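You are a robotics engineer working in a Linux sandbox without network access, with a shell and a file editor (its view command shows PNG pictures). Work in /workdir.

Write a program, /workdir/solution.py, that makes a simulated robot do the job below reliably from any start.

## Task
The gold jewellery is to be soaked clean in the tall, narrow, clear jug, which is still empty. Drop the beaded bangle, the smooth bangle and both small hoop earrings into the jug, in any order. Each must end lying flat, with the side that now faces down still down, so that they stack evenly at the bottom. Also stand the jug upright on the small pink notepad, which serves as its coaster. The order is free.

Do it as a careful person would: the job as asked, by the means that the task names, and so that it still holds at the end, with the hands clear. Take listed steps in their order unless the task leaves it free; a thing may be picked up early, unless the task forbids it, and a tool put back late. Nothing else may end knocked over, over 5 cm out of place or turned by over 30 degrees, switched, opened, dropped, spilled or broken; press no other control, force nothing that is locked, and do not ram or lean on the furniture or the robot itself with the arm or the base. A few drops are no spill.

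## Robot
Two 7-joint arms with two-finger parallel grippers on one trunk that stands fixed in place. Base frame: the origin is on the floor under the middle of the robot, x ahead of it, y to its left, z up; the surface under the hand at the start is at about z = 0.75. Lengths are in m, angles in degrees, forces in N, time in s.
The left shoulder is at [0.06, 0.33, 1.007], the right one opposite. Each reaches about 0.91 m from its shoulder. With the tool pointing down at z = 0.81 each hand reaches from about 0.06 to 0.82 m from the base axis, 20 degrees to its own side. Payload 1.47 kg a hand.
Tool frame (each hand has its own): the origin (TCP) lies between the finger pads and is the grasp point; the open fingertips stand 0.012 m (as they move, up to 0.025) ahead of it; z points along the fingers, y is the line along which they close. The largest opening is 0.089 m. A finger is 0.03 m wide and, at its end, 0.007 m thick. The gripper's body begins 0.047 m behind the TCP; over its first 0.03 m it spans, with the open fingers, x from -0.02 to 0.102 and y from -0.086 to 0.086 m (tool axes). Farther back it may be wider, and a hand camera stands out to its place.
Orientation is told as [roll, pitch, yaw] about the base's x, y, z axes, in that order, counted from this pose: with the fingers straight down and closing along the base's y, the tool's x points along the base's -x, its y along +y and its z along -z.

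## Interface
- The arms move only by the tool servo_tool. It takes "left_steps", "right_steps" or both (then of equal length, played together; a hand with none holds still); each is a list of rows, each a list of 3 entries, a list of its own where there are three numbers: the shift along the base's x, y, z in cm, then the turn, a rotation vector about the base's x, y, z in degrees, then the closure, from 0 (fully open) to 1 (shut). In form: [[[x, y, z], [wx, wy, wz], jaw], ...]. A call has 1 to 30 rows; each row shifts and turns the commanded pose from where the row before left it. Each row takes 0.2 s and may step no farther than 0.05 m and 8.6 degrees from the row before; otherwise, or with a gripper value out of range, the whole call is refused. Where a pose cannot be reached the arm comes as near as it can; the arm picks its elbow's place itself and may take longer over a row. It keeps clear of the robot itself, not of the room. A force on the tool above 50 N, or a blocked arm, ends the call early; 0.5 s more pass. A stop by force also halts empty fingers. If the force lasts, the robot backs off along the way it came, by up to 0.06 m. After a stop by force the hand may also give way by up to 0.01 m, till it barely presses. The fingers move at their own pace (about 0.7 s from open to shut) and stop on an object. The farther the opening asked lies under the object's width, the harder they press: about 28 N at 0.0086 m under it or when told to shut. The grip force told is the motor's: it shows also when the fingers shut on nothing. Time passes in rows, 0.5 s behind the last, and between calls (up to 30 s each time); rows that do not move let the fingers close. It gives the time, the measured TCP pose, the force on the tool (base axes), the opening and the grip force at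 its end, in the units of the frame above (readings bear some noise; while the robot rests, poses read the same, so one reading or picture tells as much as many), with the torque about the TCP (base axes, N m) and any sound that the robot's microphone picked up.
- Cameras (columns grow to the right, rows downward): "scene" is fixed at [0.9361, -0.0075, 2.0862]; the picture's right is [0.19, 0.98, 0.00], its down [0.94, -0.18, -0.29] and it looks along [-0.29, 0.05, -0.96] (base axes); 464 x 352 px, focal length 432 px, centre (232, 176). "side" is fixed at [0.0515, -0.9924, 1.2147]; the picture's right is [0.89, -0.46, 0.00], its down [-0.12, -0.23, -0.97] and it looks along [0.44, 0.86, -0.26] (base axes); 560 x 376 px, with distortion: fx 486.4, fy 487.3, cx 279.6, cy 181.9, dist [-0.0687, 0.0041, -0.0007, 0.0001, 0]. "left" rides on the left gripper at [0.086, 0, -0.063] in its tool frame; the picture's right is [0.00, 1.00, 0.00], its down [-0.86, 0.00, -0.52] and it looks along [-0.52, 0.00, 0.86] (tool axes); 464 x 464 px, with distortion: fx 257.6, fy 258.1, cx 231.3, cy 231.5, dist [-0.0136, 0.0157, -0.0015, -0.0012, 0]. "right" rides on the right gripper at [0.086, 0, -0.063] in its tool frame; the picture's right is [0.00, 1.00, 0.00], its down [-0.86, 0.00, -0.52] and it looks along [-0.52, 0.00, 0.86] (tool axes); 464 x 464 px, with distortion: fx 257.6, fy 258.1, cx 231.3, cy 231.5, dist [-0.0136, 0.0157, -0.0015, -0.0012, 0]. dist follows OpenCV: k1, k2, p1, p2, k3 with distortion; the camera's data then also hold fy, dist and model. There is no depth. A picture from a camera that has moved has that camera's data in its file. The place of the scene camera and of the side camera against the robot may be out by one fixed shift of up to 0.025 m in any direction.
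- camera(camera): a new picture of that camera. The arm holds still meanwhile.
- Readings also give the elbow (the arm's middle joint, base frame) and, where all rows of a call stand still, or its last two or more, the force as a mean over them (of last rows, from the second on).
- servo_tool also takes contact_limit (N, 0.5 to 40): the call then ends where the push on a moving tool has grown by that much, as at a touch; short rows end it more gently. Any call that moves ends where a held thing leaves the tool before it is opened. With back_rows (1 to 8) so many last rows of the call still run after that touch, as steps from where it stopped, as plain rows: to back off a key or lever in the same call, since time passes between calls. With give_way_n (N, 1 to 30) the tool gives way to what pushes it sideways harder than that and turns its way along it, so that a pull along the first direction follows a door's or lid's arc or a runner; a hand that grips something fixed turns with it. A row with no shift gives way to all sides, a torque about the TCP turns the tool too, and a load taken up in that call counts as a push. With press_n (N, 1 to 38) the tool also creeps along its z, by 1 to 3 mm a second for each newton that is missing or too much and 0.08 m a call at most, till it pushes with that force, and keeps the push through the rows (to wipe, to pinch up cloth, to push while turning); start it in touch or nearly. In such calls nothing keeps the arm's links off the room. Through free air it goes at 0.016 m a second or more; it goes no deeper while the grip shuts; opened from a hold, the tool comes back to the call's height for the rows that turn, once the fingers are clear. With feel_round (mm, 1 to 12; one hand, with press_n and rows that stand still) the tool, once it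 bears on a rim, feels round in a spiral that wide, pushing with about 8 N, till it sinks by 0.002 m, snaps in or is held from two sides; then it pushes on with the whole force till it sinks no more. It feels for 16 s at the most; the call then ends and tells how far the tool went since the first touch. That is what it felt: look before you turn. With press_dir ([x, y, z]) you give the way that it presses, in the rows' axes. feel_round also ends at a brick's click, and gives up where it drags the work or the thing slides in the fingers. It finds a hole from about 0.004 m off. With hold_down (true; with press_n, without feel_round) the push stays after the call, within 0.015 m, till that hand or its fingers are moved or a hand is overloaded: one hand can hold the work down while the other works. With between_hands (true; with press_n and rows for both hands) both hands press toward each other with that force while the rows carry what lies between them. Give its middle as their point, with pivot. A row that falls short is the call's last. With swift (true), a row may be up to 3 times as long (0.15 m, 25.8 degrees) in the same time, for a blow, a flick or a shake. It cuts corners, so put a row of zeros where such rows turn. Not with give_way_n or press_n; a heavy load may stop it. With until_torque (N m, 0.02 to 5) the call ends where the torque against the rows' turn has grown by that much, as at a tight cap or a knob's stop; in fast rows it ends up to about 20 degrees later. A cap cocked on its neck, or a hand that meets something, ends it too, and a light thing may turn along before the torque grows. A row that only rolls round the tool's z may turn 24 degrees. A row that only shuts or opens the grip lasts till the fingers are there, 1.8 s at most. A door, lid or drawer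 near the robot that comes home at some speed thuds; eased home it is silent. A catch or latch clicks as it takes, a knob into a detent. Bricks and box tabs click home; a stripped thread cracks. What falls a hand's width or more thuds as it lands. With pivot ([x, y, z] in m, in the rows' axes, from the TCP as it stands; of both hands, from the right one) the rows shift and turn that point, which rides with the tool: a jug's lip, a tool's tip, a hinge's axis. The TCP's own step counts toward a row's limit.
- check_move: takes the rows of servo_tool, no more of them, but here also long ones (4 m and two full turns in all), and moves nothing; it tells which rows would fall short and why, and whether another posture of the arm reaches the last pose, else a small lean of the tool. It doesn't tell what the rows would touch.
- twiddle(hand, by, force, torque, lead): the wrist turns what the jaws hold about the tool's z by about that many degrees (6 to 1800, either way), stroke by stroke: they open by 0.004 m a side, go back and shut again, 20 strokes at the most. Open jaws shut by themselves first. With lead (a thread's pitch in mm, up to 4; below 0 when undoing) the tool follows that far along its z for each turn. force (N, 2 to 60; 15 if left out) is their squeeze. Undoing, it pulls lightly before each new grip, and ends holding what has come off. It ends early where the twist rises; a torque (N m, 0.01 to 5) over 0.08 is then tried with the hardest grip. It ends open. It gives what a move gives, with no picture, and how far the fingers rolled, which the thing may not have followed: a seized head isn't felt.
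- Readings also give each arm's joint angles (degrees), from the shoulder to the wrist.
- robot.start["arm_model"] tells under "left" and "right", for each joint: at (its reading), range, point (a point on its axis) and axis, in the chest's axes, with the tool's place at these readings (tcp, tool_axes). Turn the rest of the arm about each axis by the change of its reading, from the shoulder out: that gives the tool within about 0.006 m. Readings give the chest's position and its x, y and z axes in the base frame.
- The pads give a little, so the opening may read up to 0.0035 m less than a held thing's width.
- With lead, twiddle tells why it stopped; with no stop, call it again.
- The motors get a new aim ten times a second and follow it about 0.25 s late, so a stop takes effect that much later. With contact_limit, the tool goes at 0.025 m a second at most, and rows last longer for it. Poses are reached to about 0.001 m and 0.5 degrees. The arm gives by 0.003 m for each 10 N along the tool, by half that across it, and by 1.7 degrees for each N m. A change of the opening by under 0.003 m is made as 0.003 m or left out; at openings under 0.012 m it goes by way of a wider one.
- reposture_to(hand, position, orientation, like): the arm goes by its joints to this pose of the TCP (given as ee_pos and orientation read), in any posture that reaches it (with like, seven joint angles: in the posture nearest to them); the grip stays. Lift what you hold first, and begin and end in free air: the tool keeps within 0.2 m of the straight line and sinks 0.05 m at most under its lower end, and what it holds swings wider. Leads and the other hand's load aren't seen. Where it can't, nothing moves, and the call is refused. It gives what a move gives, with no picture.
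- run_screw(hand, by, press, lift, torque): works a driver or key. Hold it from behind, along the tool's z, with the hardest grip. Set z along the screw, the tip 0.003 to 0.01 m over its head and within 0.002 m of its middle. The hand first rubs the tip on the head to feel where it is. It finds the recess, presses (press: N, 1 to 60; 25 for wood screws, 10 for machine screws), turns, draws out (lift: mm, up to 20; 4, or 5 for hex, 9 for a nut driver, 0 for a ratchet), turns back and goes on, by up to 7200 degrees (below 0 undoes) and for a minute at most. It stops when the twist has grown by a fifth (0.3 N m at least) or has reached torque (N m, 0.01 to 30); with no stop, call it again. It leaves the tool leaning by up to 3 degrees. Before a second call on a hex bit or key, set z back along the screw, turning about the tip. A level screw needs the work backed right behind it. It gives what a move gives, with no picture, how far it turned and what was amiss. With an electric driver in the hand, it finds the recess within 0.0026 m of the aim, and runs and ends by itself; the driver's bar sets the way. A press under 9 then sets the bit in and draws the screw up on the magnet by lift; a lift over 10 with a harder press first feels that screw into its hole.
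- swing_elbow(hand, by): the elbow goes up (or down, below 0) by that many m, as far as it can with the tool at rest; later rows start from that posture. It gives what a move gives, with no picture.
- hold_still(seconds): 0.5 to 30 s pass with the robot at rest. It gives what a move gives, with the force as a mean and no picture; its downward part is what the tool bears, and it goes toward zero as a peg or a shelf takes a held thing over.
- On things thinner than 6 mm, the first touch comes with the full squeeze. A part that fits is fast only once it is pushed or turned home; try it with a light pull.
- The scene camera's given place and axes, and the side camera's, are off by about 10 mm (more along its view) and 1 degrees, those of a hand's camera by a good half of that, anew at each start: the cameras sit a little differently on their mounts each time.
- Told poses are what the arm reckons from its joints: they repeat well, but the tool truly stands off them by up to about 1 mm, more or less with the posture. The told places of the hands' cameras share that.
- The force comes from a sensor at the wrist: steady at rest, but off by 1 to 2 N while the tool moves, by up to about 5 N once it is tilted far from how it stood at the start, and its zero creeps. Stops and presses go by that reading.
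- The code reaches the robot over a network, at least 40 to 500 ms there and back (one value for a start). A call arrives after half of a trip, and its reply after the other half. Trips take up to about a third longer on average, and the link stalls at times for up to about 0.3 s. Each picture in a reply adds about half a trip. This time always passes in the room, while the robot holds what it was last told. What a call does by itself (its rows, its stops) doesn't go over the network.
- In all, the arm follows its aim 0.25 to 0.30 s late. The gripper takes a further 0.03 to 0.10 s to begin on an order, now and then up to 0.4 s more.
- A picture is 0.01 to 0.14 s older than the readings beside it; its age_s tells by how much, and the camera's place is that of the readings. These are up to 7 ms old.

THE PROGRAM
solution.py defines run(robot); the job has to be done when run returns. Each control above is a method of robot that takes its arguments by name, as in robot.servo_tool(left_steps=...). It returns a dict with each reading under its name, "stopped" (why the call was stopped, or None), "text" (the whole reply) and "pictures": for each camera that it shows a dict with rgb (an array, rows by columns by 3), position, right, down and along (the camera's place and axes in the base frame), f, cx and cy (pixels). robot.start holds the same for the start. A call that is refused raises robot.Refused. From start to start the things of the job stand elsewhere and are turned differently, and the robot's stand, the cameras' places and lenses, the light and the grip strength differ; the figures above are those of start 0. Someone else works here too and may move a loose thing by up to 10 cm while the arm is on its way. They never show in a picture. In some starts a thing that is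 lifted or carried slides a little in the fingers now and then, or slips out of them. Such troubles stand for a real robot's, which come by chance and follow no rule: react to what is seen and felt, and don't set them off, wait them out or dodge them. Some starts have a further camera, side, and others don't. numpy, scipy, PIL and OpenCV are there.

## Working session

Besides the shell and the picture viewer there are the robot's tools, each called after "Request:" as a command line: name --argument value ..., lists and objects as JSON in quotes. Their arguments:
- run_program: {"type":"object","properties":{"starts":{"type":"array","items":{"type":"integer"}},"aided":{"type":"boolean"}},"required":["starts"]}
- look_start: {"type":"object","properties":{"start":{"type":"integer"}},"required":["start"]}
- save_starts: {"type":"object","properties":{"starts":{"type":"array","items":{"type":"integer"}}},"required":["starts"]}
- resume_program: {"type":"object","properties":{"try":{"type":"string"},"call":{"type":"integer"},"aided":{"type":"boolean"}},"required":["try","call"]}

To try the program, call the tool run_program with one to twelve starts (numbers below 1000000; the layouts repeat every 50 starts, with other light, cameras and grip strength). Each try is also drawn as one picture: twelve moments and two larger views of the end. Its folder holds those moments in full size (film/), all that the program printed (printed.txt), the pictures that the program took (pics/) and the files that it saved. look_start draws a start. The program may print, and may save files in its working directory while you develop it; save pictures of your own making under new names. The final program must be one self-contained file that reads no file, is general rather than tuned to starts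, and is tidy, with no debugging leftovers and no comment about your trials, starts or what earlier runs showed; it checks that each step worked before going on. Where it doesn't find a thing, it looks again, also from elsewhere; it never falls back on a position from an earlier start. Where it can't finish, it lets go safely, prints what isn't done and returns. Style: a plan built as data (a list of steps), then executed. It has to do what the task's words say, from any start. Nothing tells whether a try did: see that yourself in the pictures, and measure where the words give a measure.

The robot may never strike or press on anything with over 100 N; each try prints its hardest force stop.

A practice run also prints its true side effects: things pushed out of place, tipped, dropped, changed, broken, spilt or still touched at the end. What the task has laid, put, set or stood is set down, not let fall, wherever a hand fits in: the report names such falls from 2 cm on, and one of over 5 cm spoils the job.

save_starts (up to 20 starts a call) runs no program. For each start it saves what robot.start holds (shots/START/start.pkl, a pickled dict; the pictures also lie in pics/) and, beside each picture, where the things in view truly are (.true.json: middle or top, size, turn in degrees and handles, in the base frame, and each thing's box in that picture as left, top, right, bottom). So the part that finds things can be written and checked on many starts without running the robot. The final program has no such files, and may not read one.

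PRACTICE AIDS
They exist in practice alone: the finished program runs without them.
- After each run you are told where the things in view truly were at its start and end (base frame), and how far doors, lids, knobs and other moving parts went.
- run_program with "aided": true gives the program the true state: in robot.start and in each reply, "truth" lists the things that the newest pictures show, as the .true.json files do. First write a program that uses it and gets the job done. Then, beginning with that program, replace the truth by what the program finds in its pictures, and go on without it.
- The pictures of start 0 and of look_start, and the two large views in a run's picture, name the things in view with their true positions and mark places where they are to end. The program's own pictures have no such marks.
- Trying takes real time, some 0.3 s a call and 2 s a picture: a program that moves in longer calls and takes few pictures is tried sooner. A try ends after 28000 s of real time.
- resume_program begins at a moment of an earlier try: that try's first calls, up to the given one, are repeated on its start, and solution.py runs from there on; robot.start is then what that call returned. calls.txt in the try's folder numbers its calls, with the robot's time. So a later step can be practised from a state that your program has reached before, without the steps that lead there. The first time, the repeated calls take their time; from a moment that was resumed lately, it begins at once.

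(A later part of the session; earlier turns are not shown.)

```bash
cd /workdir && ls && wc -l src/*.py && cat build.sh && cat src/a_base.py
```

```text
build.sh
dev
m.png
montage.py
pics
runs
shots
solution.py
src
src_v1
start0
truth.py
  240 src/a_base.py
  378 src/b_vision.py
  749 src/c_task.py
 1367 total
#!/bin/bash
cd /workdir; cat src/a_base.py src/b_vision.py src/c_task.py "$@" > solution.py; python3 -c "import ast;ast.parse(open('solution.py').read())" && wc -l solution.py
"""Drop two hoop earrings and two bangles flat into a jug, then stand the jug on a notepad.

The left arm carries the jewellery and the right arm carries the jug. Everything is found in
the pictures of the two hand cameras, whose mounts are calibrated on the way.
Lengths are in metres, angles in degrees and forces in newtons.
"""
import itertools
from dataclasses import dataclass, field

import cv2
import numpy as np
from scipy import ndimage
from scipy.optimize import least_squares
from scipy.spatial.transform import Rotation

TABLE = 0.75
UP = np.array([0.0, 0.0, 1.0])

# The robot.
OPEN = 0.0889
TOOL_DOWN = np.diag([-1.0, 1.0, -1.0])
CAMERA_AT = np.array([0.086, 0.0, -0.063])
WRIST_BEHIND, WRIST_ASIDE, WRIST_REACH = 0.247, 0.076, 0.642
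ELBOW_OUT = {'left': 0.34, 'right': 0.55}
CLEAR_Z = 1.06


class StepFailed(Exception):
    """A step did not work; it may be tried again after a new look."""


# ---------------------------------------------------------------- geometry

def heading(angle):
    return np.array([np.cos(np.radians(angle)), np.sin(np.radians(angle)), 0.0])


def bearing(vector):
    return float(np.degrees(np.arctan2(vector[1], vector[0])))


def wrap(angle):
    return (angle + 180.0) % 360.0 - 180.0


def apart(a, b):
    """Distance as seen from above."""
    return float(np.hypot(a[0] - b[0], a[1] - b[1]))


def at_height(point, z):
    return np.array([point[0], point[1], z])


def turn(vector):
    """Rotation matrix of a rotation vector in degrees."""
    return cv2.Rodrigues(np.radians(np.asarray(vector, float)))[0]


def turn_between(start, end):
    return Rotation.from_matrix(end @ start.T).as_rotvec(degrees=True)


def tool_axes(side, lean=0.0, toward=None):
    """Fingers down with the camera out to the bearing `side`, then leant toward a bearing."""
    toward = side if toward is None else toward
    return turn(lean * heading(toward - 90)) @ turn(side * UP) @ np.diag([1.0, -1.0, -1.0])


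def tip_ahead(opening):
    """How far the fingertips stand ahead of the TCP; the fingers swing on links."""
    swing = 0.0355 - (OPEN - opening) / 2
    return float(np.sqrt(0.055 ** 2 - swing ** 2)) - 0.030


# ---------------------------------------------------------------- arms

class Arm:
    """One arm: its kinematics, its readings and its moves."""

    def __init__(self, robot, readings, name):
        self.robot, self.readings, self.name = robot, readings, name
        self.outward = 1 if name == 'left' else -1
        model = robot.start['arm_model'][name]
        self.chest = np.array(robot.start['chest position'], float)
        self.joints_at = np.array(model['at'])
        self.points = np.array(model['point'])
        self.axes = np.array([np.divide(axis, np.linalg.norm(axis)) for axis in model['axis']])
        self.tcp = np.array(model['tcp'])
        self.tool = Rotation.from_matrix(np.array(model['tool_axes']).T).as_matrix()
        self.low, self.high = np.array(model['range']).T + [[6], [-6]]
        self.low[3] = 30
        self.shoulder = self.points[0] + self.chest
        self.opening = OPEN

    def read(self, key):
        return np.array(self.readings[f'{self.name}_{key}'], float)

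    @property
    def position(self):
        return self.read('ee_pos')

    @property
    def orientation(self):
        return Rotation.from_euler('xyz', self.read('orientation'), degrees=True).as_matrix() @ TOOL_DOWN

    @property
    def width(self):
        return float(self.read('grip_width'))

    def bearing_of(self, point):
        return bearing(np.asarray(point)[:2] - self.shoulder[:2])

    def chain(self, joints):
        """Tool position and axes, and each joint's point and axis, at these joint angles."""
        rotation, shift, points, axes = np.eye(3), self.chest, [], []
        for point, axis, angle in zip(self.points, self.axes, joints - self.joints_at):
            points.append(rotation @ point + shift)
            axes.append(rotation @ axis)
            rotation = rotation @ turn(axis * angle)
            shift = points[-1] - rotation @ point
        return rotation @ self.tcp + shift, rotation @ self.tool, np.array(points), np.array(axes)

    def posture(self, position, axes):
        """Joint angles for a pose, with the elbow up and tucked in, or None if out of reach."""
        to_shoulder = (self.shoulder - position) @ axes
        if np.hypot(np.hypot(*to_shoulder[:2]) - WRIST_ASIDE, to_shoulder[2] + WRIST_BEHIND) > WRIST_REACH:
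            return None
        azimuth = self.bearing_of(position)
        roll = wrap(bearing(axes[:, 1]) + 90 - azimuth)
        joints = np.array([-azimuth * self.outward, 10, 0, 100, 0, 70, roll * self.outward])
        joints = np.clip(joints, self.low, self.high)
        for tucked in (False, True):
            for _ in range(30):
                reached, held, points, spins = self.chain(joints)
                elbow_over = points[3, 1] * self.outward - ELBOW_OUT[self.name]
                error = np.r_[position - reached, 0.2 * np.radians(turn_between(held, axes)),
                              -elbow_over if tucked else -0.2 * np.radians(joints[2])]
                if np.abs(error).max() < 3e-4:
                    break
                slopes = np.zeros((7, 7))
                slopes[:3], slopes[3:6] = np.cross(spins, reached - points).T, 0.2 * spins.T
                if tucked:
                    slopes[6, :3] = np.cross(spins[:3], points[3] - points[:3])[:, 1] * self.outward
                else:
                    slopes[6, 2] = 0.2
                step = np.degrees(np.linalg.solve(slopes.T @ slopes + 1e-5 * np.eye(7), slopes.T @ error))
                joints = np.clip(joints + step / max(1, np.abs(step).max() / 25), self.low, self.high)
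            else:
                return None
            if np.linalg.norm(points[4] - self.shoulder) > WRIST_REACH:
                return None
            if elbow_over < 1e-3:
                return joints
        return None

    def reaches(self, axes, *positions):
        return all(self.posture(position, axes) is not None for position in positions)

    def above(self, position, axes, z):
        """The place at a height over a position, drawn toward the shoulder as far as reach demands."""
        inward = -heading(self.bearing_of(position))
        places = (at_height(position + back * inward, z) for back in np.arange(0, 0.11, 0.02))
        return next((place for place in places if self.reaches(axes, place)), None)

    def call(self, control, **arguments):
        """Use one of the robot's controls and keep its readings."""
        try:
            reply = control(**arguments)
        except self.robot.Refused as refusal:
            raise StepFailed(f'a call for the {self.name} arm was refused: {refusal}') from None
        self.readings.update(reply)
        return reply

    def play(self, rows, **options):
        """Run (shift, turn) rows at the present opening; gives the reason of a stop, if any."""
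        closure = float(np.clip(1 - self.opening / OPEN, 0, 1))
        steps = [[(100 * shift).tolist(), spin.tolist(), closure] for shift, spin in rows]
        for first in range(0, len(steps), 30):
            stop = self.call(self.robot.servo_tool, **{f'{self.name}_steps': steps[first:first + 30]}, **options)['stopped']
            if stop:
                return stop
        return None

    def rows_through(self, poses, pace, spin_pace=8.0):
        rows, (position, axes) = [], (self.position, self.orientation)
        for next_position, next_axes in poses:
            shift, spin = next_position - position, turn_between(axes, next_axes)
            count = int(np.ceil(max(np.linalg.norm(shift) / pace, np.linalg.norm(spin) / spin_pace, 1)))
            rows += [(shift / count, spin / count)] * count
            position, axes = next_position, next_axes
        return rows

    def follow(self, poses, pace=0.04):
        """Go in straight lines through poses."""
        stop = self.play(self.rows_through(poses, pace))
        if stop or np.linalg.norm(self.position - poses[-1][0]) > 0.012:
            raise StepFailed(f'the {self.name} arm fell short: {stop or "out of reach"}')

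    def go(self, position, axes=None, pace=0.04):
        self.follow([(position, self.orientation if axes is None else axes)], pace)

    def go_on(self, position, axes):
        """A move that goes on after one stop, since a brush with a loose piece can pass for a lost grip."""
        if self.play(self.rows_through([(position, axes)], 0.04)):
            self.go(position, axes)

    def feel_along(self, poses, limit, pace=0.005):
        """Go slowly through poses; tells whether the force on the tool changed on the way."""
        return self.play(self.rows_through(poses, pace, 4.0), contact_limit=limit) is not None

    def feel_to(self, position, limit, pace=0.004):
        return self.feel_along([(position, self.orientation)], limit, pace)

    def rise(self, z=CLEAR_Z):
        if self.position[2] < z - 0.005:
            self.play(self.rows_through([(at_height(self.position, z), self.orientation)], 0.04))

    def swing(self, position, axes):
        """Go by the joints to a pose in free air."""
        joints = self.posture(position, axes)
        if joints is None:
            raise StepFailed(f'the {self.name} arm cannot reach {np.round(position, 2)}')
        angles = Rotation.from_matrix(axes @ TOOL_DOWN).as_euler('xyz', degrees=True)
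        stop = self.call(self.robot.reposture_to, hand=self.name, position=position.tolist(),
                         orientation=angles.tolist(), like=joints.tolist())['stopped']
        if stop:
            raise StepFailed(f'the {self.name} arm fell short: {stop}')

    def jaws(self, opening):
        """Set the opening and give the width that is reached."""
        self.opening = opening
        self.play([(np.zeros(3), np.zeros(3))])
        return self.width

    def load(self):
        """The downward force on the tool at rest."""
        self.call(self.robot.hold_still, seconds=0.5)
        return -float(self.read('contact_force')[2])
```

```bash
cd /workdir && cat src/b_vision.py
```

```text
# ---------------------------------------------------------------- things

@dataclass(frozen=True)
class Ring:
    """A kind of jewellery: the radius of its middle line, its outer radius and its thickness."""
    name: str
    radius: float
    outer: float
    thick: float


EARRING = Ring('hoop earring', 0.0157, 0.0180, 0.0046)
SMOOTH = Ring('smooth bangle', 0.0307, 0.0340, 0.0066)
BEADED = Ring('beaded bangle', 0.0326, 0.0385, 0.0108)

RIM_Z = TABLE + 0.21
RIM_RADIUS = 0.048
JUG_FLOOR = TABLE + 0.008
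PAD_HALF = (0.061, 0.042)
PAD_Z = TABLE + 0.009


@dataclass(eq=False)
class Thing:
    """A thing as seen. It faces the way of an earring's gap, the jug's handle or the pad's length."""
    kind: object
    centre: np.ndarray
    facing: float = 0.0
    quality: float = 1.0
    breadth: float = 0.0
    sightings: list = field(default_factory=list)


# ---------------------------------------------------------------- pictures

class View:
    """A hand camera's picture, with the colour maps that things are found in."""

    def __init__(self, picture, mount):
        self.picture, self.mount = picture, mount
        self.told_axes = np.column_stack([picture[key] for key in ('right', 'down', 'along')])
        rgb = cv2.GaussianBlur(np.asarray(picture['rgb'], np.float32), (0, 0), 0.6)
        self.light = rgb.mean(axis=2)
        plain = np.ptp(rgb, axis=2) < 0.2 * self.light
        white = rgb[plain & (self.light >= np.percentile(self.light[plain], 60))]
        self.white = float(np.median(white))
        red, green, blue = (rgb / np.median(white, axis=0)).transpose(2, 0, 1)
        self.gold = (np.minimum(red, green) - blue) / (green + blue + 0.15)
        self.lilac = (np.minimum(red, blue) - green) / (green + 0.15)
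        self.tint = (red - blue) / (red + blue + 0.15)

    def pose(self, mount=None):
        mount = self.mount if mount is None else mount
        return self.picture['position'] + self.told_axes @ mount[:3], self.told_axes @ turn(mount[3:])

    def ray(self, points, mount=None):
        position, axes = self.pose(mount)
        local = (points - position) @ axes
        return local[..., :2] / np.maximum(local[..., 2:], 1e-3)

    def pixel_size(self, point):
        return float(np.linalg.norm(point - self.pose()[0]) / self.picture['f'])

    def sample(self, image, points):
        """The image's values at an array (rows, columns, 3) of places; NaN outside the picture."""
        lens = self.picture
        x, y = np.clip(self.ray(points), -2, 2).transpose(2, 0, 1)
        k1, k2, p1, p2, k3 = lens.get('dist', np.zeros(5))
        r2 = x * x + y * y
        radial = np.where(r2 < 2.5, 1 + r2 * (k1 + r2 * (k2 + r2 * k3)), 10)
        u = lens['cx'] + lens['f'] * (x * radial + 2 * p1 * x * y + p2 * (r2 + 2 * x * x))
        v = lens['cy'] + lens.get('fy', lens['f']) * (y * radial + p1 * (r2 + 2 * y * y) + 2 * p2 * x * y)
        return cv2.remap(image.astype(np.float32), u.astype(np.float32), v.astype(np.float32),
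                         cv2.INTER_LINEAR, borderValue=np.nan)

    def dark_lines(self, point):
        """How much darker than its surroundings each line as thin as the jug's rim is."""
        size = 2 * int(0.005 / self.pixel_size(point)) + 3
        around = cv2.morphologyEx(self.light, cv2.MORPH_CLOSE, np.ones((size, size), np.uint8))
        return (around - self.light) / (around + 0.25 * self.white)


def level_grid(centre, half, cell):
    """A square of level places round a centre: rows run along x, columns along y."""
    steps = np.arange(-round(half / cell), round(half / cell) + 1) * cell
    return centre + np.stack(np.meshgrid(steps, steps, [0.0], indexing='ij'), -1)[:, :, 0]


def polar_patch(half, cell):
    """Distance and bearing of each cell of a square patch from its middle."""
    patch = level_grid(np.zeros(3), half, cell)
    return np.hypot(patch[..., 0], patch[..., 1]), np.degrees(np.arctan2(patch[..., 1], patch[..., 0]))


def contrast(image, inside, outside):
    """At every cell, the image's mean under one mask less its mean under another."""
    return cv2.filter2D(np.nan_to_num(image), -1, (inside / inside.sum() - outside / outside.sum()).astype(np.float32))


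def peaks(score, least, spacing, count):
    cells = np.argwhere((score >= least) & (score == ndimage.maximum_filter(score, spacing)))
    return sorted(map(tuple, cells), key=lambda cell: -score[cell])[:count]


ANGLES = np.arange(0.0, 360.0, 5.0)
SPOKES = np.array([heading(angle) for angle in ANGLES])


def fit_outline(view, image, outline, guess, reaches, least):
    """Fit an outline, given as a function of its parameters, to a ridge in an image.

    Gives the parameters and, at each of the outline's points, the ridge's strength and width;
    the strength is zero where no ridge lies on the outline.
    """
    guess = np.array(guess, float)
    for reach in reaches:
        points = outline(guess)
        steps = np.linspace(-reach, reach, 41)
        profile = view.sample(image, points[:, None] + steps[None, :, None] * SPOKES[:, None])
        profile = np.nan_to_num(profile - np.percentile(profile, 15, axis=1, keepdims=True))
        strength = profile.max(axis=1)
        weight = np.clip(profile / (strength[:, None] + 1e-6) - 0.3, 0, 0.3) / 0.3
        seen = (strength > least) & (weight[:, [0, -1]].max(axis=1) < 0.9)
        if seen.sum() < 12:
            return guess, np.zeros(len(ANGLES)), np.zeros(len(ANGLES))
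        ridge = points + SPOKES * (weight @ steps / (weight.sum(axis=1) + 1e-6))[:, None]
        eye = view.pose()[0]

        def misses(parameters):
            model = outline(parameters)
            on_level = eye + (ridge - eye) * ((model[:, 2] - eye[2]) / (ridge[:, 2] - eye[2]))[:, None]
            return np.sum((on_level - model) * SPOKES, axis=1)

        slack = max(0.0005, 0.4 * view.pixel_size(points[0]))
        guess = least_squares(lambda p: np.r_[misses(p)[seen] / slack, (p - guess) / 100], guess, loss='cauchy', x_scale='jac').x
    on_outline = seen & (np.abs(misses(guess)) < 3 * slack)
    return guess, strength * on_outline, weight.sum(axis=1) * (steps[1] - steps[0])


def gap_of(view, points):
    """The bearing of the stretch of a ring that shows the least gold."""
    gold = np.nan_to_num(view.sample(view.gold, points[None])[0], nan=1.0)
    smooth = ndimage.uniform_filter1d(np.minimum(gold, np.percentile(gold, 35)), 13, mode='wrap')
    return bearing(np.maximum(smooth.min() + 0.3 * np.ptp(smooth) - smooth, 0) @ SPOKES)


def fit_ring(view, kind, centre, crowded=False):
    """The ring of about this size that lies near a place, or None. A crowded one may be partly hidden."""
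    reach = kind.outer - kind.radius + 0.002 + 1.5 * view.pixel_size(centre)
    (x, y, radius), strength, width = fit_outline(
        view, view.gold, lambda p: at_height(p, centre[2]) + p[2] * SPOKES,
        [*centre[:2], kind.radius], [reach + 0.002, reach, reach], 0.025)
    share = np.mean(strength > 0)
    if share < (0.55 if kind is EARRING or crowded else 0.7) or abs(radius / kind.radius - 1) > 0.16:
        return None
    centre = np.array([x, y, centre[2]])
    if kind is EARRING:
        return Thing(kind, centre, gap_of(view, centre + radius * SPOKES), share)
    breadth = 2 * radius + np.median(width[strength > 0])
    return Thing(BEADED if breadth > SMOOTH.outer + BEADED.outer else SMOOTH, centre, 0.0, share, breadth)


def find_rings(view, around, half, floor=TABLE):
    """The pieces of jewellery that lie within a square."""
    found, cell = [], 0.002
    for kind in (BEADED, EARRING):
        grid = level_grid(at_height(around, floor + kind.thick / 2), half + kind.outer + 0.01, cell)
        distance = np.abs(polar_patch(kind.outer + 0.01, cell)[0] - kind.radius + 0.0005)
        score = contrast(np.clip(view.sample(view.gold, grid), -0.03, 0.12),
                         distance < 0.003, (distance > 0.006) & (distance < 0.011))
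        for place in peaks(score, 0.012, 9, 8):
            ring = fit_ring(view, kind, grid[place])
            if ring and ring.kind is not kind:
                ring = fit_ring(view, ring.kind, at_height(ring.centre, floor + ring.kind.thick / 2))
            if ring and all(apart(ring.centre, other.centre) > 0.008 for other in found):
                hole = ring.centre + 0.4 * ring.kind.radius * SPOKES[None]
                if np.median(view.sample(view.light, hole)) > 0.4 * view.white:
                    found.append(ring)
    return found


def fit_held(view, kind, centre, hinge):
    """The centre of a ring in the fingers and how much flatter or rounder than a level ring it looks; or None."""
    def outline(p):
        return at_height(p, centre[2]) + kind.radius * SPOKES @ turn(p[2] * hinge).T

    reach = kind.outer - kind.radius + 0.004
    (x, y, tilt), strength, _ = fit_outline(view, view.gold, outline, [*centre[:2], 0], [reach + 0.003, reach, reach], 0.05)
    if np.mean(strength > 0) < 0.4:
        return None
    sight = (view.pose()[0] - centre) / np.linalg.norm(view.pose()[0] - centre)
    return np.array([x, y, centre[2]]), abs(sight @ turn(tilt * hinge) @ UP - sight @ UP)


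def gold_area(view, jug):
    """How much of the jug's floor shows gold, in square metres."""
    cell = 0.001
    gold = view.sample(view.gold, level_grid(at_height(jug.centre, JUG_FLOOR + 0.005), 0.056, cell))
    gold = np.nan_to_num(gold[polar_patch(0.056, cell)[0] < 0.056])
    return float(np.sum(gold > np.percentile(gold, 25) + 0.06)) * cell ** 2


def bead_pattern(view, centre):
    """How strongly the beads show along the line that the smooth bangle covers when it lies on them."""
    places = centre + np.linspace(0.029, 0.033, 5)[:, None, None] * SPOKES
    light = np.nan_to_num(view.sample(view.light, places)).mean(axis=0)
    return float(np.abs(np.fft.rfft(light))[16:20].max() / (light.sum() + 1e-6))


def rim_outline(centre, handle, size=1.0):
    """The rim is round but for the spout, which lies opposite the handle."""
    radius = RIM_RADIUS + 0.0125 * np.exp(-(wrap(ANGLES - handle - 180) / 19.5) ** 2)
    return centre + size * radius[:, None] * SPOKES


def rim_share(view, outline, strength, fewest):
    """How much of a rim was seen, out of the part that lies before something bright enough to show it."""
    behind = np.nan_to_num(view.sample(cv2.dilate(view.light, np.ones((5, 5))), outline[None])[0])
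    return np.mean(strength > 0) / max(fewest, np.mean((strength > 0) | (behind > 0.5 * view.white)))


def fit_rim(view, jug):
    """The middle of the jug's rim as seen past the fingers, or None if it is not where it was."""
    (x, y, size), strength, _ = fit_outline(
        view, view.dark_lines(jug.centre), lambda p: rim_outline(at_height(p, RIM_Z), jug.facing, p[2]),
        [*jug.centre[:2], 1], [0.006, 0.004], 0.12)
    centre = np.array([x, y, RIM_Z])
    share = rim_share(view, rim_outline(centre, jug.facing, size), strength, 0.4)
    return centre if share > 0.38 and apart(centre, jug.centre) < 0.006 and abs(size - 1) < 0.07 else None


def find_jug(view, around, half, least=0.6, z=RIM_Z):
    """The jug whose rim is centred within a square, or None. It has no facing if its spout is hidden."""
    cell = 0.002
    grid = level_grid(at_height(around, z), half + 0.06, cell)
    lines = view.dark_lines(at_height(around, z))
    off = np.abs(polar_patch(0.06, cell)[0] - RIM_RADIUS)
    score = contrast(np.minimum(view.sample(lines, grid), 0.3), off < 0.0025, (off > 0.005) & (off < 0.009))
    found = []
    for place in peaks(score, 0.03, 9, 4):
        (x, y, size), strength, _ = fit_outline(
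            view, lines, lambda p: at_height(p, z) + p[2] * RIM_RADIUS * SPOKES,
            [*grid[place][:2], 1], [0.007, 0.005], 0.12)
        if np.mean(strength > 0) < 0.5 * least or abs(size - 1) > 0.14:
            continue
        outlines = np.array([rim_outline(np.array([x, y, z]), handle, size) for handle in ANGLES])
        handle = ANGLES[np.nansum(np.minimum(view.sample(lines, outlines), 0.3), axis=1).argmax()]
        (x, y, size, handle), strength, _ = fit_outline(
            view, lines, lambda p: rim_outline(at_height(p, z), p[3], p[2]), [x, y, size, handle], [0.005, 0.005], 0.12)
        centre = np.array([x, y, z])
        spout_seen = np.mean(strength[np.abs(wrap(ANGLES - handle - 180)) < 22] > 0) > 0.6
        found.append(Thing('jug', centre, wrap(handle) if spout_seen else None,
                           rim_share(view, rim_outline(centre, handle, size), strength, 0.8)))
    return max((jug for jug in found if jug.quality > least), key=lambda jug: jug.quality, default=None)


def find_pad(view, around, half):
    """The pink notepad, if it lies within a square and is in full view; else None."""
    lines = view.dark_lines(at_height(around, PAD_Z))

    def bands(cell, facing):
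        distance, angles = polar_patch(0.09, cell)
        angles = np.radians(angles - facing)
        along, across = distance * np.cos(angles), distance * np.sin(angles)
        out = np.maximum(np.abs(along) - PAD_HALF[0], np.abs(across) - PAD_HALF[1])
        sides = np.where(np.abs(along) - PAD_HALF[0] >= out, along > 0, 2 + (across > 0))
        return out, sides

    def search(centre, reach, cell, facings, count):
        grid = level_grid(at_height(centre, PAD_Z), reach + 0.09, cell)
        lilac, dark = np.clip(view.sample(view.lilac, grid), 0, 0.12), np.minimum(view.sample(lines, grid), 0.12)
        outs = [bands(cell, facing)[0] for facing in facings]
        scores = np.array([contrast(lilac, (out < 0) & (out > -0.012), (out > 0) & (out < 0.012))
                           + 0.3 * contrast(dark, np.abs(out - 0.002) < 0.004, out < -0.004) for out in outs])
        return [(grid[place], facings[scores[:, place[0], place[1]].argmax()])
                for place in peaks(scores.max(axis=0), 0.012, 15, count)]

    found = []
    for rough, rough_facing in search(around, half, 0.005, np.arange(0, 180, 12), 3):
        for centre, facing in search(rough, 0.008, 0.002, rough_facing + np.arange(-8, 9, 2), 1):
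            grid = level_grid(centre, 0.09, 0.002)
            lilac, dark, light = (view.sample(image, grid) for image in (view.lilac, lines, view.light))
            out, sides = bands(0.002, facing)
            cover, edge, beyond = out < -0.006, np.abs(out + 0.008) < 0.004, np.abs(out - 0.01) < 0.004
            steps = [np.median(lilac[edge & side]) - np.median(lilac[beyond & side])
                     + 0.3 * np.percentile(dark[(np.abs(out) < 0.006) & side], 80)
                     for side in (sides == number for number in range(4))]
            colour = np.percentile(lilac[cover], 70) - np.median(lilac[beyond])
            even = (np.percentile(light[cover], 12) > 0.77 * np.percentile(light[cover], 88)
                    and np.ptp(np.percentile(lilac[cover], [10, 90])) < 0.15)
            if np.min(steps) > 0.015 and colour > 0.015 and even and np.median(light[beyond]) > 0.45 * view.white:
                found.append(Thing('pad', centre, float(facing), min(steps) + colour))
    return max(found, key=lambda pad: pad.quality, default=None)


class FreeSpace:
    """Room that is known to be empty, because bare table was seen through it."""

    CELL = 0.004
    GRID = level_grid(np.array([0.60, 0.05, TABLE]), 0.52, CELL)

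    def __init__(self):
        self.sights = []

    def add(self, view):
        slopes = sum(np.hypot(*np.gradient(view.sample(cv2.GaussianBlur(image, (0, 0), 1), self.GRID))) ** 2
                     for image in (np.log(view.light + 0.1 * view.white), 2 * view.gold, 2 * view.tint, 2 * view.lilac))
        smooth = (slopes < 0.03 ** 2) & (view.sample(view.light, self.GRID) > 0.42 * view.white)
        regions = ndimage.label(ndimage.binary_opening(smooth & (view.sample(view.gold, self.GRID) < 0.05)))[0]
        self.sights.append((view.pose()[0], (np.bincount(regions.ravel())[regions] > 1500) & (regions > 0)))

    def intrusion(self, harmless):
        """A function that tells how deep points lie in unknown room.

        Discs (centre, radius) and the strip between the robot and the table count as bare.
        """
        breadths = np.any([bare for _, bare in self.sights], axis=0).sum(axis=1)
        near_edge = np.flatnonzero(breadths[:breadths.argmax()] < 0.4 * breadths.max()).max(initial=0)
        clear = np.zeros(self.GRID.shape[:2], bool)
        clear[:near_edge + 3] = True
        for centre, radius in harmless:
            clear |= np.linalg.norm(self.GRID[..., :2] - centre[:2], axis=2) < radius
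        depths = [(eye, self.CELL * ndimage.distance_transform_edt(~(bare | clear))) for eye, bare in self.sights]

        def depth_of(points):
            least = np.full(points.shape[:-1], 0.06)
            for eye, depth in depths:
                share = np.maximum((eye[2] - points[..., 2]) / (eye[2] - TABLE), 0.05)
                on_table = eye[:2] + (points[..., :2] - eye[:2]) / share[..., None]
                cells = np.moveaxis((on_table - self.GRID[0, 0, :2]) / self.CELL, -1, 0)
                least = np.minimum(least, share * ndimage.map_coordinates(depth, cells, order=1, mode='nearest'))
            return least

        return depth_of


class Cameras:
    """The two hand cameras. Things seen from several places tell how the cameras really sit."""

    MOUNT_PLAY = np.array([0.004, 0.004, 0.007, 0.6, 0.6, 0.6])

    def __init__(self):
        self.mounts = {'left': np.zeros(6), 'right': np.zeros(6)}
        self.landmarks = []

    def look(self, arm):
        reply = arm.call(arm.robot.camera, camera=arm.name)
        return View(reply['pictures'][arm.name], self.mounts[arm.name])

    def record(self, thing, view, seen):
        """Add a sighting of a thing that has not moved."""
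        if thing not in self.landmarks:
            self.landmarks.append(thing)
        thing.sightings.append((view, view.ray(seen.centre)))

    def calibrate(self):
        """Solve for both mounts and for the places of all things that were seen more than once."""
        things = [thing for thing in self.landmarks if len(thing.sightings) > 1]

        def misses(unknown):
            mounts = {id(mount): unknown[6 * k:6 * k + 6] * self.MOUNT_PLAY for k, mount in enumerate(self.mounts.values())}
            rows = []
            for thing, place in zip(things, unknown[12:].reshape(-1, 2)):
                point = at_height(place / 1000, thing.centre[2])
                for view, ray in thing.sightings:
                    noise = 0.0015 + 0.0004 / np.linalg.norm(point - view.picture['position'])
                    miss = (view.ray(point, mounts[id(view.mount)]) - ray) / noise
                    rows.append(miss / (1 + miss @ miss / 9) ** 0.25)
            return np.concatenate([unknown[:12], *rows])

        guess = [mount / self.MOUNT_PLAY for mount in self.mounts.values()] + [1000 * thing.centre[:2] for thing in things]
        solved = least_squares(misses, np.concatenate(guess), ftol=1e-4).x
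        for k, mount in enumerate(self.mounts.values()):
            mount[:] = solved[6 * k:6 * k + 6] * self.MOUNT_PLAY
        for thing, place in zip(things, solved[12:].reshape(-1, 2)):
            thing.centre = at_height(place / 1000, thing.centre[2])
```

```bash
cd /workdir && sed -n 1,380p src/c_task.py
```

```text
# ---------------------------------------------------------------- planning

@dataclass(eq=False)
class Pick:
    """A way to take a piece: the hand, its axes, its opening and the place that it comes down from."""
    arm: Arm
    axes: np.ndarray
    opening: float
    hover: np.ndarray = None

    def ground(self, piece):
        """Where the TCP stands when the open fingertips are on the table round the piece."""
        slope = self.axes[2, 0]
        if slope < 0.01:
            return at_height(piece.centre, TABLE + tip_ahead(self.opening))
        # A leaning finger reaches the piece only with its low corner.
        corner = np.array([-0.015, 0, tip_ahead(self.opening)])
        short = min(0.008, piece.kind.thick / 4 * (1 / slope - slope)) - 0.002
        return at_height(piece.centre - short * heading(bearing(self.axes[:, 0])), TABLE) - self.axes @ corner


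CARRY_Z = 1.025
EARRING_ASIDE = 0.022
JUG_LIFT = 0.028
HANDLE_GRIP = np.array([0.076, 0.0, 0.143])


def hand_points(opening):
    """Points on the outside of the fingertips and of the rest of the hand, in the tool's frame."""
    half = opening / 2
    tips = [(x, side * (half + y), tip_ahead(opening) - 0.002)
            for x in (-0.015, 0, 0.015) for y in (0, 0.008) for side in (-1, 1)]
    links = [(x, side * (half + y), z) for x in (-0.025, 0.025) for y, z in ((0.025, -0.015), (0.048, -0.05)) for side in (-1, 1)]
    camera = [(x, y, -0.047) for x in (0.07, 0.11) for y in (-0.03, 0.03)]
    barrel = [(*0.06 * spoke[:2], z) for spoke in SPOKES[::9] for z in (-0.085, -0.17)]
    return np.array(tips), np.array(links + camera + barrel)


def jug_clearance(points, jug):
    """The least gap between points and the jug with its spout and handle."""
    points = points[points[:, 2] < RIM_Z + 0.015, :2]
    if jug.facing is None:
        return np.linalg.norm(points - jug.centre[:2], axis=1).min() - 0.115
    handle = jug.centre + 0.085 * heading(jug.facing)
    return min(np.linalg.norm(points - jug.centre[:2], axis=1).min() - 0.064,
               np.linalg.norm(points - handle[:2], axis=1).min() - 0.03)


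def arm_clears_jug(arm, position, axes, jug):
    """Whether the arm reaches a pose with its forearm and wrist clear of the jug's rim."""
    joints = arm.posture(position, axes)
    if joints is None:
        return False
    _, _, points, spins = arm.chain(joints)
    links = np.vstack([np.linspace(points[3], points[4], 8), np.linspace(points[4], points[6], 4),
                       points[4] + 0.04 * spins[5], points[4] - 0.04 * spins[5]])
    aside = np.linalg.norm(links[:, :2] - jug.centre[:2], axis=1) - 0.06
    return np.hypot(np.maximum(aside, 0), np.maximum(links[:, 2] - RIM_Z, 0)).min() > 0.066


def jug_path(start, facing, end, spin, grip, axes, leg=0.15):
    """Hand poses that take the jug from a place to another and turn it about its own axis."""
    poses = []
    for share in np.linspace(0, 1, 2 + max(int(abs(spin) / 20), int(apart(start, end) / leg))):
        rotation = turn((facing + share * spin) * UP)
        poses.append((at_height(start + share * (end - start), TABLE) + rotation @ grip, rotation @ axes))
    return poses


def playable(arm, poses):
    """Whether the arm can follow poses without its wrist going straight or its roll past the stop."""
    last = None
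    for position, axes in poses:
        joints = arm.posture(position, axes)
        if joints is None or (abs(joints[5]) < 14 and abs(joints[4]) < 35) or abs(joints[6]) > 155:
            return False
        if last is not None and np.abs(joints - last).max() > 70:
            return False
        last = joints
    return True


def plan_pinch(arm, jug, spot, facing):
    """Poses that carry the jug by a pinch of its rim, clear of the handle and the spout; or None."""
    spin = wrap(facing - jug.facing)
    for lean, where, turned in itertools.product((0, 15, -15), (90, -90, 70, -70, 110, -110, 50, -50), (90, -90)):
        for way in (spin, spin - 360 * np.sign(spin)) if abs(spin) > 100 else (spin,):
            grip = RIM_RADIUS * heading(where) + (RIM_Z - TABLE + 0.017) * UP
            poses = jug_path(jug.centre, jug.facing, spot, way, grip, tool_axes(where + turned, lean), 0.1)
            above = [(position + 0.045 * UP, axes) for position, axes in (poses[0], poses[-1])]
            if playable(arm, above[:1] + poses + above[1:]):
                return poses
    return None


def plan_carry(arm, centre, facing, pad):
    """The lean of the hand at the handle and the turn of the jug on its way to the pad; or None."""
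    for lean, askew in itertools.product((40, 32), (0, 25, 50, 75)):
        spin = wrap(arm.bearing_of(pad.centre) + 180 + askew - facing)
        if abs(spin) > 100:
            continue
        poses = jug_path(centre, facing, pad.centre, spin, HANDLE_GRIP + JUG_LIFT * UP, tool_axes(180, lean), 0.1)
        start, axes = poses[0]
        above = start + 0.08 * UP + 0.012 * heading(facing)
        if playable(arm, [(above, axes)] + poses) and arm.reaches(axes, start - JUG_LIFT * UP):
            return lean, spin
    return None


# ---------------------------------------------------------------- the job

PARKS = {'left': (np.array([0.47, 0.30, 1.25]), 0), 'right': (np.array([0.35, -0.48, 1.15]), -20)}

# Hand, place of its camera, side and lean of the tool.
LOOKOUTS = [('left', (0.52, 0.04, 1.40), -15, 31), ('left', (0.50, 0.02, 1.20), -105, 12),
            ('left', (0.52, 0.30, 1.20), 80, 12), ('left', (0.23, 0.06, 1.30), -160, 12),
            ('right', (0.66, -0.10, 1.30), 10, 35), ('left', (0.62, 0.08, 1.20), -15, 42),
            ('right', (0.42, -0.22, 1.32), -70, 25), ('right', (0.70, -0.25, 1.25), -10, 35)]

# Where the camera stands against a thing that it looks down on, the best place first.
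VIEWPOINTS = np.array([(-0.01, 0, 0), (-0.07, 0, 0), (0, -0.06, 0), (0, 0.06, 0)])


class Job:
    """What is known about the table, and the actions and checks that the plan is made of."""

    def __init__(self, robot):
        readings = dict(robot.start)
        self.left, self.right = Arm(robot, readings, 'left'), Arm(robot, readings, 'right')
        self.cameras = Cameras()
        self.wanted = [EARRING, EARRING, BEADED, SMOOTH]
        self.pieces, self.jug, self.pad, self.free = [], None, None, FreeSpace()
        self.failed_picks = []
        self.gold, self.beads = 0.0, 0.0
        self.aimed = None  # The offset from the jug's axis at which the last piece was let go.
        self.landed = {}  # Where each kind of piece lies in the jug, counted from its axis and its handle.
        self.jug_floor = TABLE

    # Moving between jobs.

    def park(self, arm):
        position, side = PARKS[arm.name]
        if np.linalg.norm(arm.position - position) > 0.02:
            arm.rise()
            arm.swing(position, tool_axes(side))

    def take_turn(self, arm):
        """Give the room over the table to one arm."""
        arm.rise()
        self.park(self.right if arm is self.left else self.left)

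    def look_down(self, arm, target, height, aside):
        """A picture of a place from as nearly above it as the arm reaches; None if it is too far."""
        self.take_turn(arm)
        side = arm.bearing_of(target)
        for back in np.arange(0, 0.3, 0.04):
            axes = tool_axes(side, 31 + 0.7 * np.degrees(np.arctan2(back, height - target[2])))
            position = at_height(target + aside - back * heading(side), height) - axes @ CAMERA_AT
            if arm.reaches(axes, position):
                arm.swing(position, axes)
                return self.cameras.look(arm)
        return None

    # Finding things.

    def follow_up(self, known, seen, view, play):
        """Merge a sighting into a known thing, unless it lies too far from it to be the same."""
        if known is None or apart(known.centre, seen.centre) > play:
            known = seen
        if not known.sightings:
            known.centre = seen.centre
        if seen.facing is not None and (known.facing is None or seen.quality >= known.quality - 0.1):
            known.facing = seen.facing
        if seen.quality > 0.6:
            self.cameras.record(known, view, seen)
        return known

    def take_in(self, view):
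        """Note all that a wide picture shows."""
        eye = view.pose()[0]
        self.free.add(view)
        for ring in find_rings(view, [0.60, 0.05], 0.45):
            if apart(eye, ring.centre) < 1.3 * (eye[2] - TABLE):
                known = min((piece for piece in self.pieces if (piece.kind is EARRING) == (ring.kind is EARRING)),
                            key=lambda piece: apart(piece.centre, ring.centre), default=None)
                if self.follow_up(known, ring, view, 0.025) is ring:
                    self.pieces.append(ring)
        jug = find_jug(view, [0.58, -0.03], 0.40, 0.7, self.rim_z)
        if jug:
            self.jug = self.follow_up(self.jug, jug, view, 0.02)
        pad = find_pad(view, [0.72, -0.03], 0.32)
        if pad and (self.pad is None or pad.quality > self.pad.quality):
            self.pad = pad

    @property
    def rim_z(self):
        return RIM_Z + self.jug_floor - TABLE

    def on_table(self, kind):
        """The pieces outside the jug that may be of a kind, the surest first."""
        pieces = [piece for piece in self.pieces if (piece.kind is EARRING) == (kind is EARRING)
                  and not (self.jug and apart(piece.centre, self.jug.centre) < 0.06)]
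        count = sum((other is EARRING) == (kind is EARRING) for other in self.wanted)
        return sorted(pieces, key=lambda piece: -len(piece.sightings) - piece.quality)[:count]

    def pieces_left(self):
        return self.on_table(EARRING) + self.on_table(SMOOTH)

    def tell_bangles_apart(self):
        """Blur broadens both bangles alike, so the broader one is the beaded one."""
        kinds = [kind for kind in (BEADED, SMOOTH) if kind in self.wanted]
        bangles = sorted(self.on_table(SMOOTH), key=lambda bangle: -bangle.breadth)
        for bangle, kind in zip(bangles, kinds) if len(bangles) == len(kinds) else ():
            bangle.kind, bangle.centre = kind, at_height(bangle.centre, TABLE + kind.thick / 2)

    def all_found(self):
        return bool(self.jug and self.pad) and len(self.pieces_left()) == len(self.wanted)

    def survey(self):
        """Look over the table afresh, from one place after another, till everything is found."""
        last_jug, last_pad = self.jug, self.pad
        self.pieces, self.jug, self.pad, self.free = [], None, None, FreeSpace()
        for count, (name, eye, side, lean) in enumerate(LOOKOUTS, 1):
            arm, axes = getattr(self, name), tool_axes(side, lean)
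            self.take_turn(arm)
            arm.swing(np.array(eye) - axes @ CAMERA_AT, axes)
            self.take_in(self.cameras.look(arm))
            if count >= 3:
                self.tell_bangles_apart()
                self.cameras.calibrate()
                hidden = last_pad and self.jug and apart(last_pad.centre, self.jug.centre) < 0.12
                if self.pad is None and hidden and count >= 5:
                    self.pad = last_pad
                if self.all_found():
                    break
        if last_jug and self.jug is None:
            # The clear jug is faint from afar; the next close look begins where it last stood.
            self.jug, self.pad = Thing('jug', last_jug.centre, last_jug.facing, 0.0), self.pad or last_pad
        elif last_jug and self.jug.facing is None and apart(last_jug.centre, self.jug.centre) < 0.03:
            self.jug.facing = last_jug.facing

    def inspect_jug(self, arm, may_move=True):
        """Measure the jug from above, trying other viewpoints if need be; gives the first good picture."""
        if self.jug is None:
            raise StepFailed('the jug was not found')
        view = None
        for aside in VIEWPOINTS:
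            looked = self.look_down(arm, self.jug.centre, RIM_Z + 0.19, aside)
            seen = looked and find_jug(looked, self.jug.centre, 0.12, z=self.rim_z)
            if seen is None:
                continue
            moved, last_facing = apart(seen.centre, self.jug.centre) > 0.03, self.jug.facing
            self.jug = self.follow_up(self.jug, seen, looked, 0.015)
            self.cameras.calibrate()
            if moved and may_move:
                return self.inspect_jug(arm, False)
            if self.jug.facing is None and not moved:
                self.jug.facing = last_facing
            view = None if moved else view or looked
            if view and (seen.facing is not None or self.jug_floor > TABLE):
                break
        if view is None or self.jug.facing is None:
            raise StepFailed('the jug was not seen clearly from above')
        return view

    def inspect_pad(self, arm):
        """Measure the pad from above. It may stay unseen only where the jug stands over it."""
        for aside in VIEWPOINTS:
            view = self.look_down(arm, self.pad.centre, RIM_Z + 0.2, aside)
            seen = view and find_pad(view, self.pad.centre, 0.12)
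            if seen:
                self.pad = seen
                return
        if apart(self.jug.centre, self.pad.centre) > 0.15:
            raise StepFailed('the notepad was not seen from above')

    def flat_things(self):
        """Discs round the pieces and the pad, which lie low on the table."""
        discs = [(piece.centre, piece.kind.outer + 0.014) for piece in self.pieces]
        return discs + ([(self.pad.centre, 0.085)] if self.pad else [])

    # Bringing the jug within reach of both hands.

    def room_at_pieces(self, jug):
        """The gap between a jug and the left hand and wrist at each piece that is still on the table."""
        gaps = [1]
        for piece in self.pieces_left():
            inward, far = -heading(self.left.bearing_of(piece.centre)), apart(piece.centre, self.left.shoulder) > 0.62
            wrist = piece.centre + np.outer((0.08, 0.16, 0.24) if far else (0.08,), inward)
            gaps.append(min(jug_clearance(piece.centre[None], jug), jug_clearance(wrist, jug) + 0.025))
        return np.array(gaps)

    def jug_is_handy(self):
        jug = self.jug
        if not (jug and self.pad) or jug.facing is None:
            return False
        if self.pieces_left() and not 0.35 < apart(jug.centre, self.left.shoulder) < 0.652:
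            return False
        return self.room_at_pieces(jug).min() > 0.069 and plan_carry(self.right, jug.centre, jug.facing, self.pad) is not None

    def places_for_jug(self):
        """Bare places within the left hand's reach, with the handle toward the right hand; the best first."""
        depth_of = self.free.intrusion(self.flat_things() + [(self.jug.centre, 0.13)])
        places = []
        for spot in level_grid(np.array([0.52, -0.03, RIM_Z]), 0.2, 0.02).reshape(-1, 3):
            if not 0.42 < apart(spot, self.left.shoulder) < 0.64 or apart(spot, self.pad.centre) < 0.14:
                continue
            if depth_of(at_height(spot, TABLE) + 0.085 * SPOKES[::6]).max() > 0.012:
                continue
            way = np.linspace(self.jug.centre, spot, 8)
            crossing = sum(max(0, 0.06 + radius - min(apart(step, centre) for step in way))
                           for centre, radius in self.flat_things())
            cost = crossing + 0.1 * apart(spot, self.jug.centre) + 0.5 * max(0, 0.55 - apart(spot, self.right.shoulder))
            for askew in (20, 50, 0, 80):
                place = Thing('jug', spot, wrap(self.right.bearing_of(spot) + 180 + askew))
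                room = self.room_at_pieces(place)
                if room.min() > 0.04:
                    places.append((cost + np.maximum(0.15 - room, 0).sum() + (room.min() < 0.078) + 0.0003 * abs(askew - 20), place))
        return [place for _, place in sorted(places, key=lambda entry: entry[0])]

    def stage_jug(self):
        """Unless it stands well, set the jug where it can be filled and then taken by its handle."""
        if self.jug_is_handy():
            return
        if self.pad is None:
            raise StepFailed('the notepad was not found')
        self.inspect_jug(self.right)
        if self.jug_is_handy():
            return
        places = self.places_for_jug()
        for place in places[:24] + places[24::8]:
            outward = heading(place.facing)
            if all(plan_carry(self.right, place.centre + off * outward, place.facing, self.pad) for off in (-0.012, 0.012)):
                for arm in (self.right, self.left):
                    poses = plan_pinch(arm, self.jug, place.centre, place.facing)
                    if poses:
                        self.move_by_rim(arm, poses)
                        self.jug = place
                        self.free.add(self.inspect_jug(arm))
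                        return
        raise StepFailed('there is no way to move the jug to a free place')

    def move_by_rim(self, arm, poses):
        start, axes = poses[0]
        self.take_turn(arm)
        arm.swing(start + 0.045 * UP, axes)
        arm.jaws(0.045)
        self.watch_jug(self.cameras.look(arm))
        if arm.feel_to(start - JUG_LIFT * UP, 4, 0.005):
            raise StepFailed('the fingers met something at the rim')
        unloaded = arm.load()
        try:
            if not 0.003 < arm.jaws(0) < 0.013:
                raise StepFailed('the rim was missed')
            arm.go(start, pace=0.01)
            if arm.load() - unloaded < 6.5 or arm.feel_along(poses[1:], 4.5):
                raise StepFailed('the jug slipped in the fingers')
        finally:
            arm.feel_to(at_height(arm.position, start[2] - JUG_LIFT - 0.006), 6, 0.003)
            arm.jaws(0.04)
            arm.rise(start[2] + 0.045)
        self.jug_floor = TABLE

    # Dropping the jewellery.

    def failures_at(self, piece):
        return [axes for place, axes in self.failed_picks if apart(place, piece.centre) < 0.015]

    def pick_cost(self, piece, pick, depth_of):
        """How near a way of taking a piece brings the hand to other things; None if it will not do."""
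        ground, lean = pick.ground(piece), np.degrees(np.arcsin(pick.axes[2, 0]))
        low, high = (ground + points @ pick.axes.T for points in hand_points(pick.opening))
        room = jug_clearance(np.vstack([low, high]), self.jug)
        if room < 0.008:
            return None
        on_gap = (piece.kind is EARRING) * max(0, abs(heading(piece.facing) @ pick.axes[:, 1]) - 0.6)
        on_table = low[low[:, 2] < TABLE + 0.013, :2]
        near = [np.linalg.norm(on_table - other.centre[:2], axis=1).min() - other.kind.outer
                for other in self.pieces if apart(other.centre, piece.centre) > 0.015]
```

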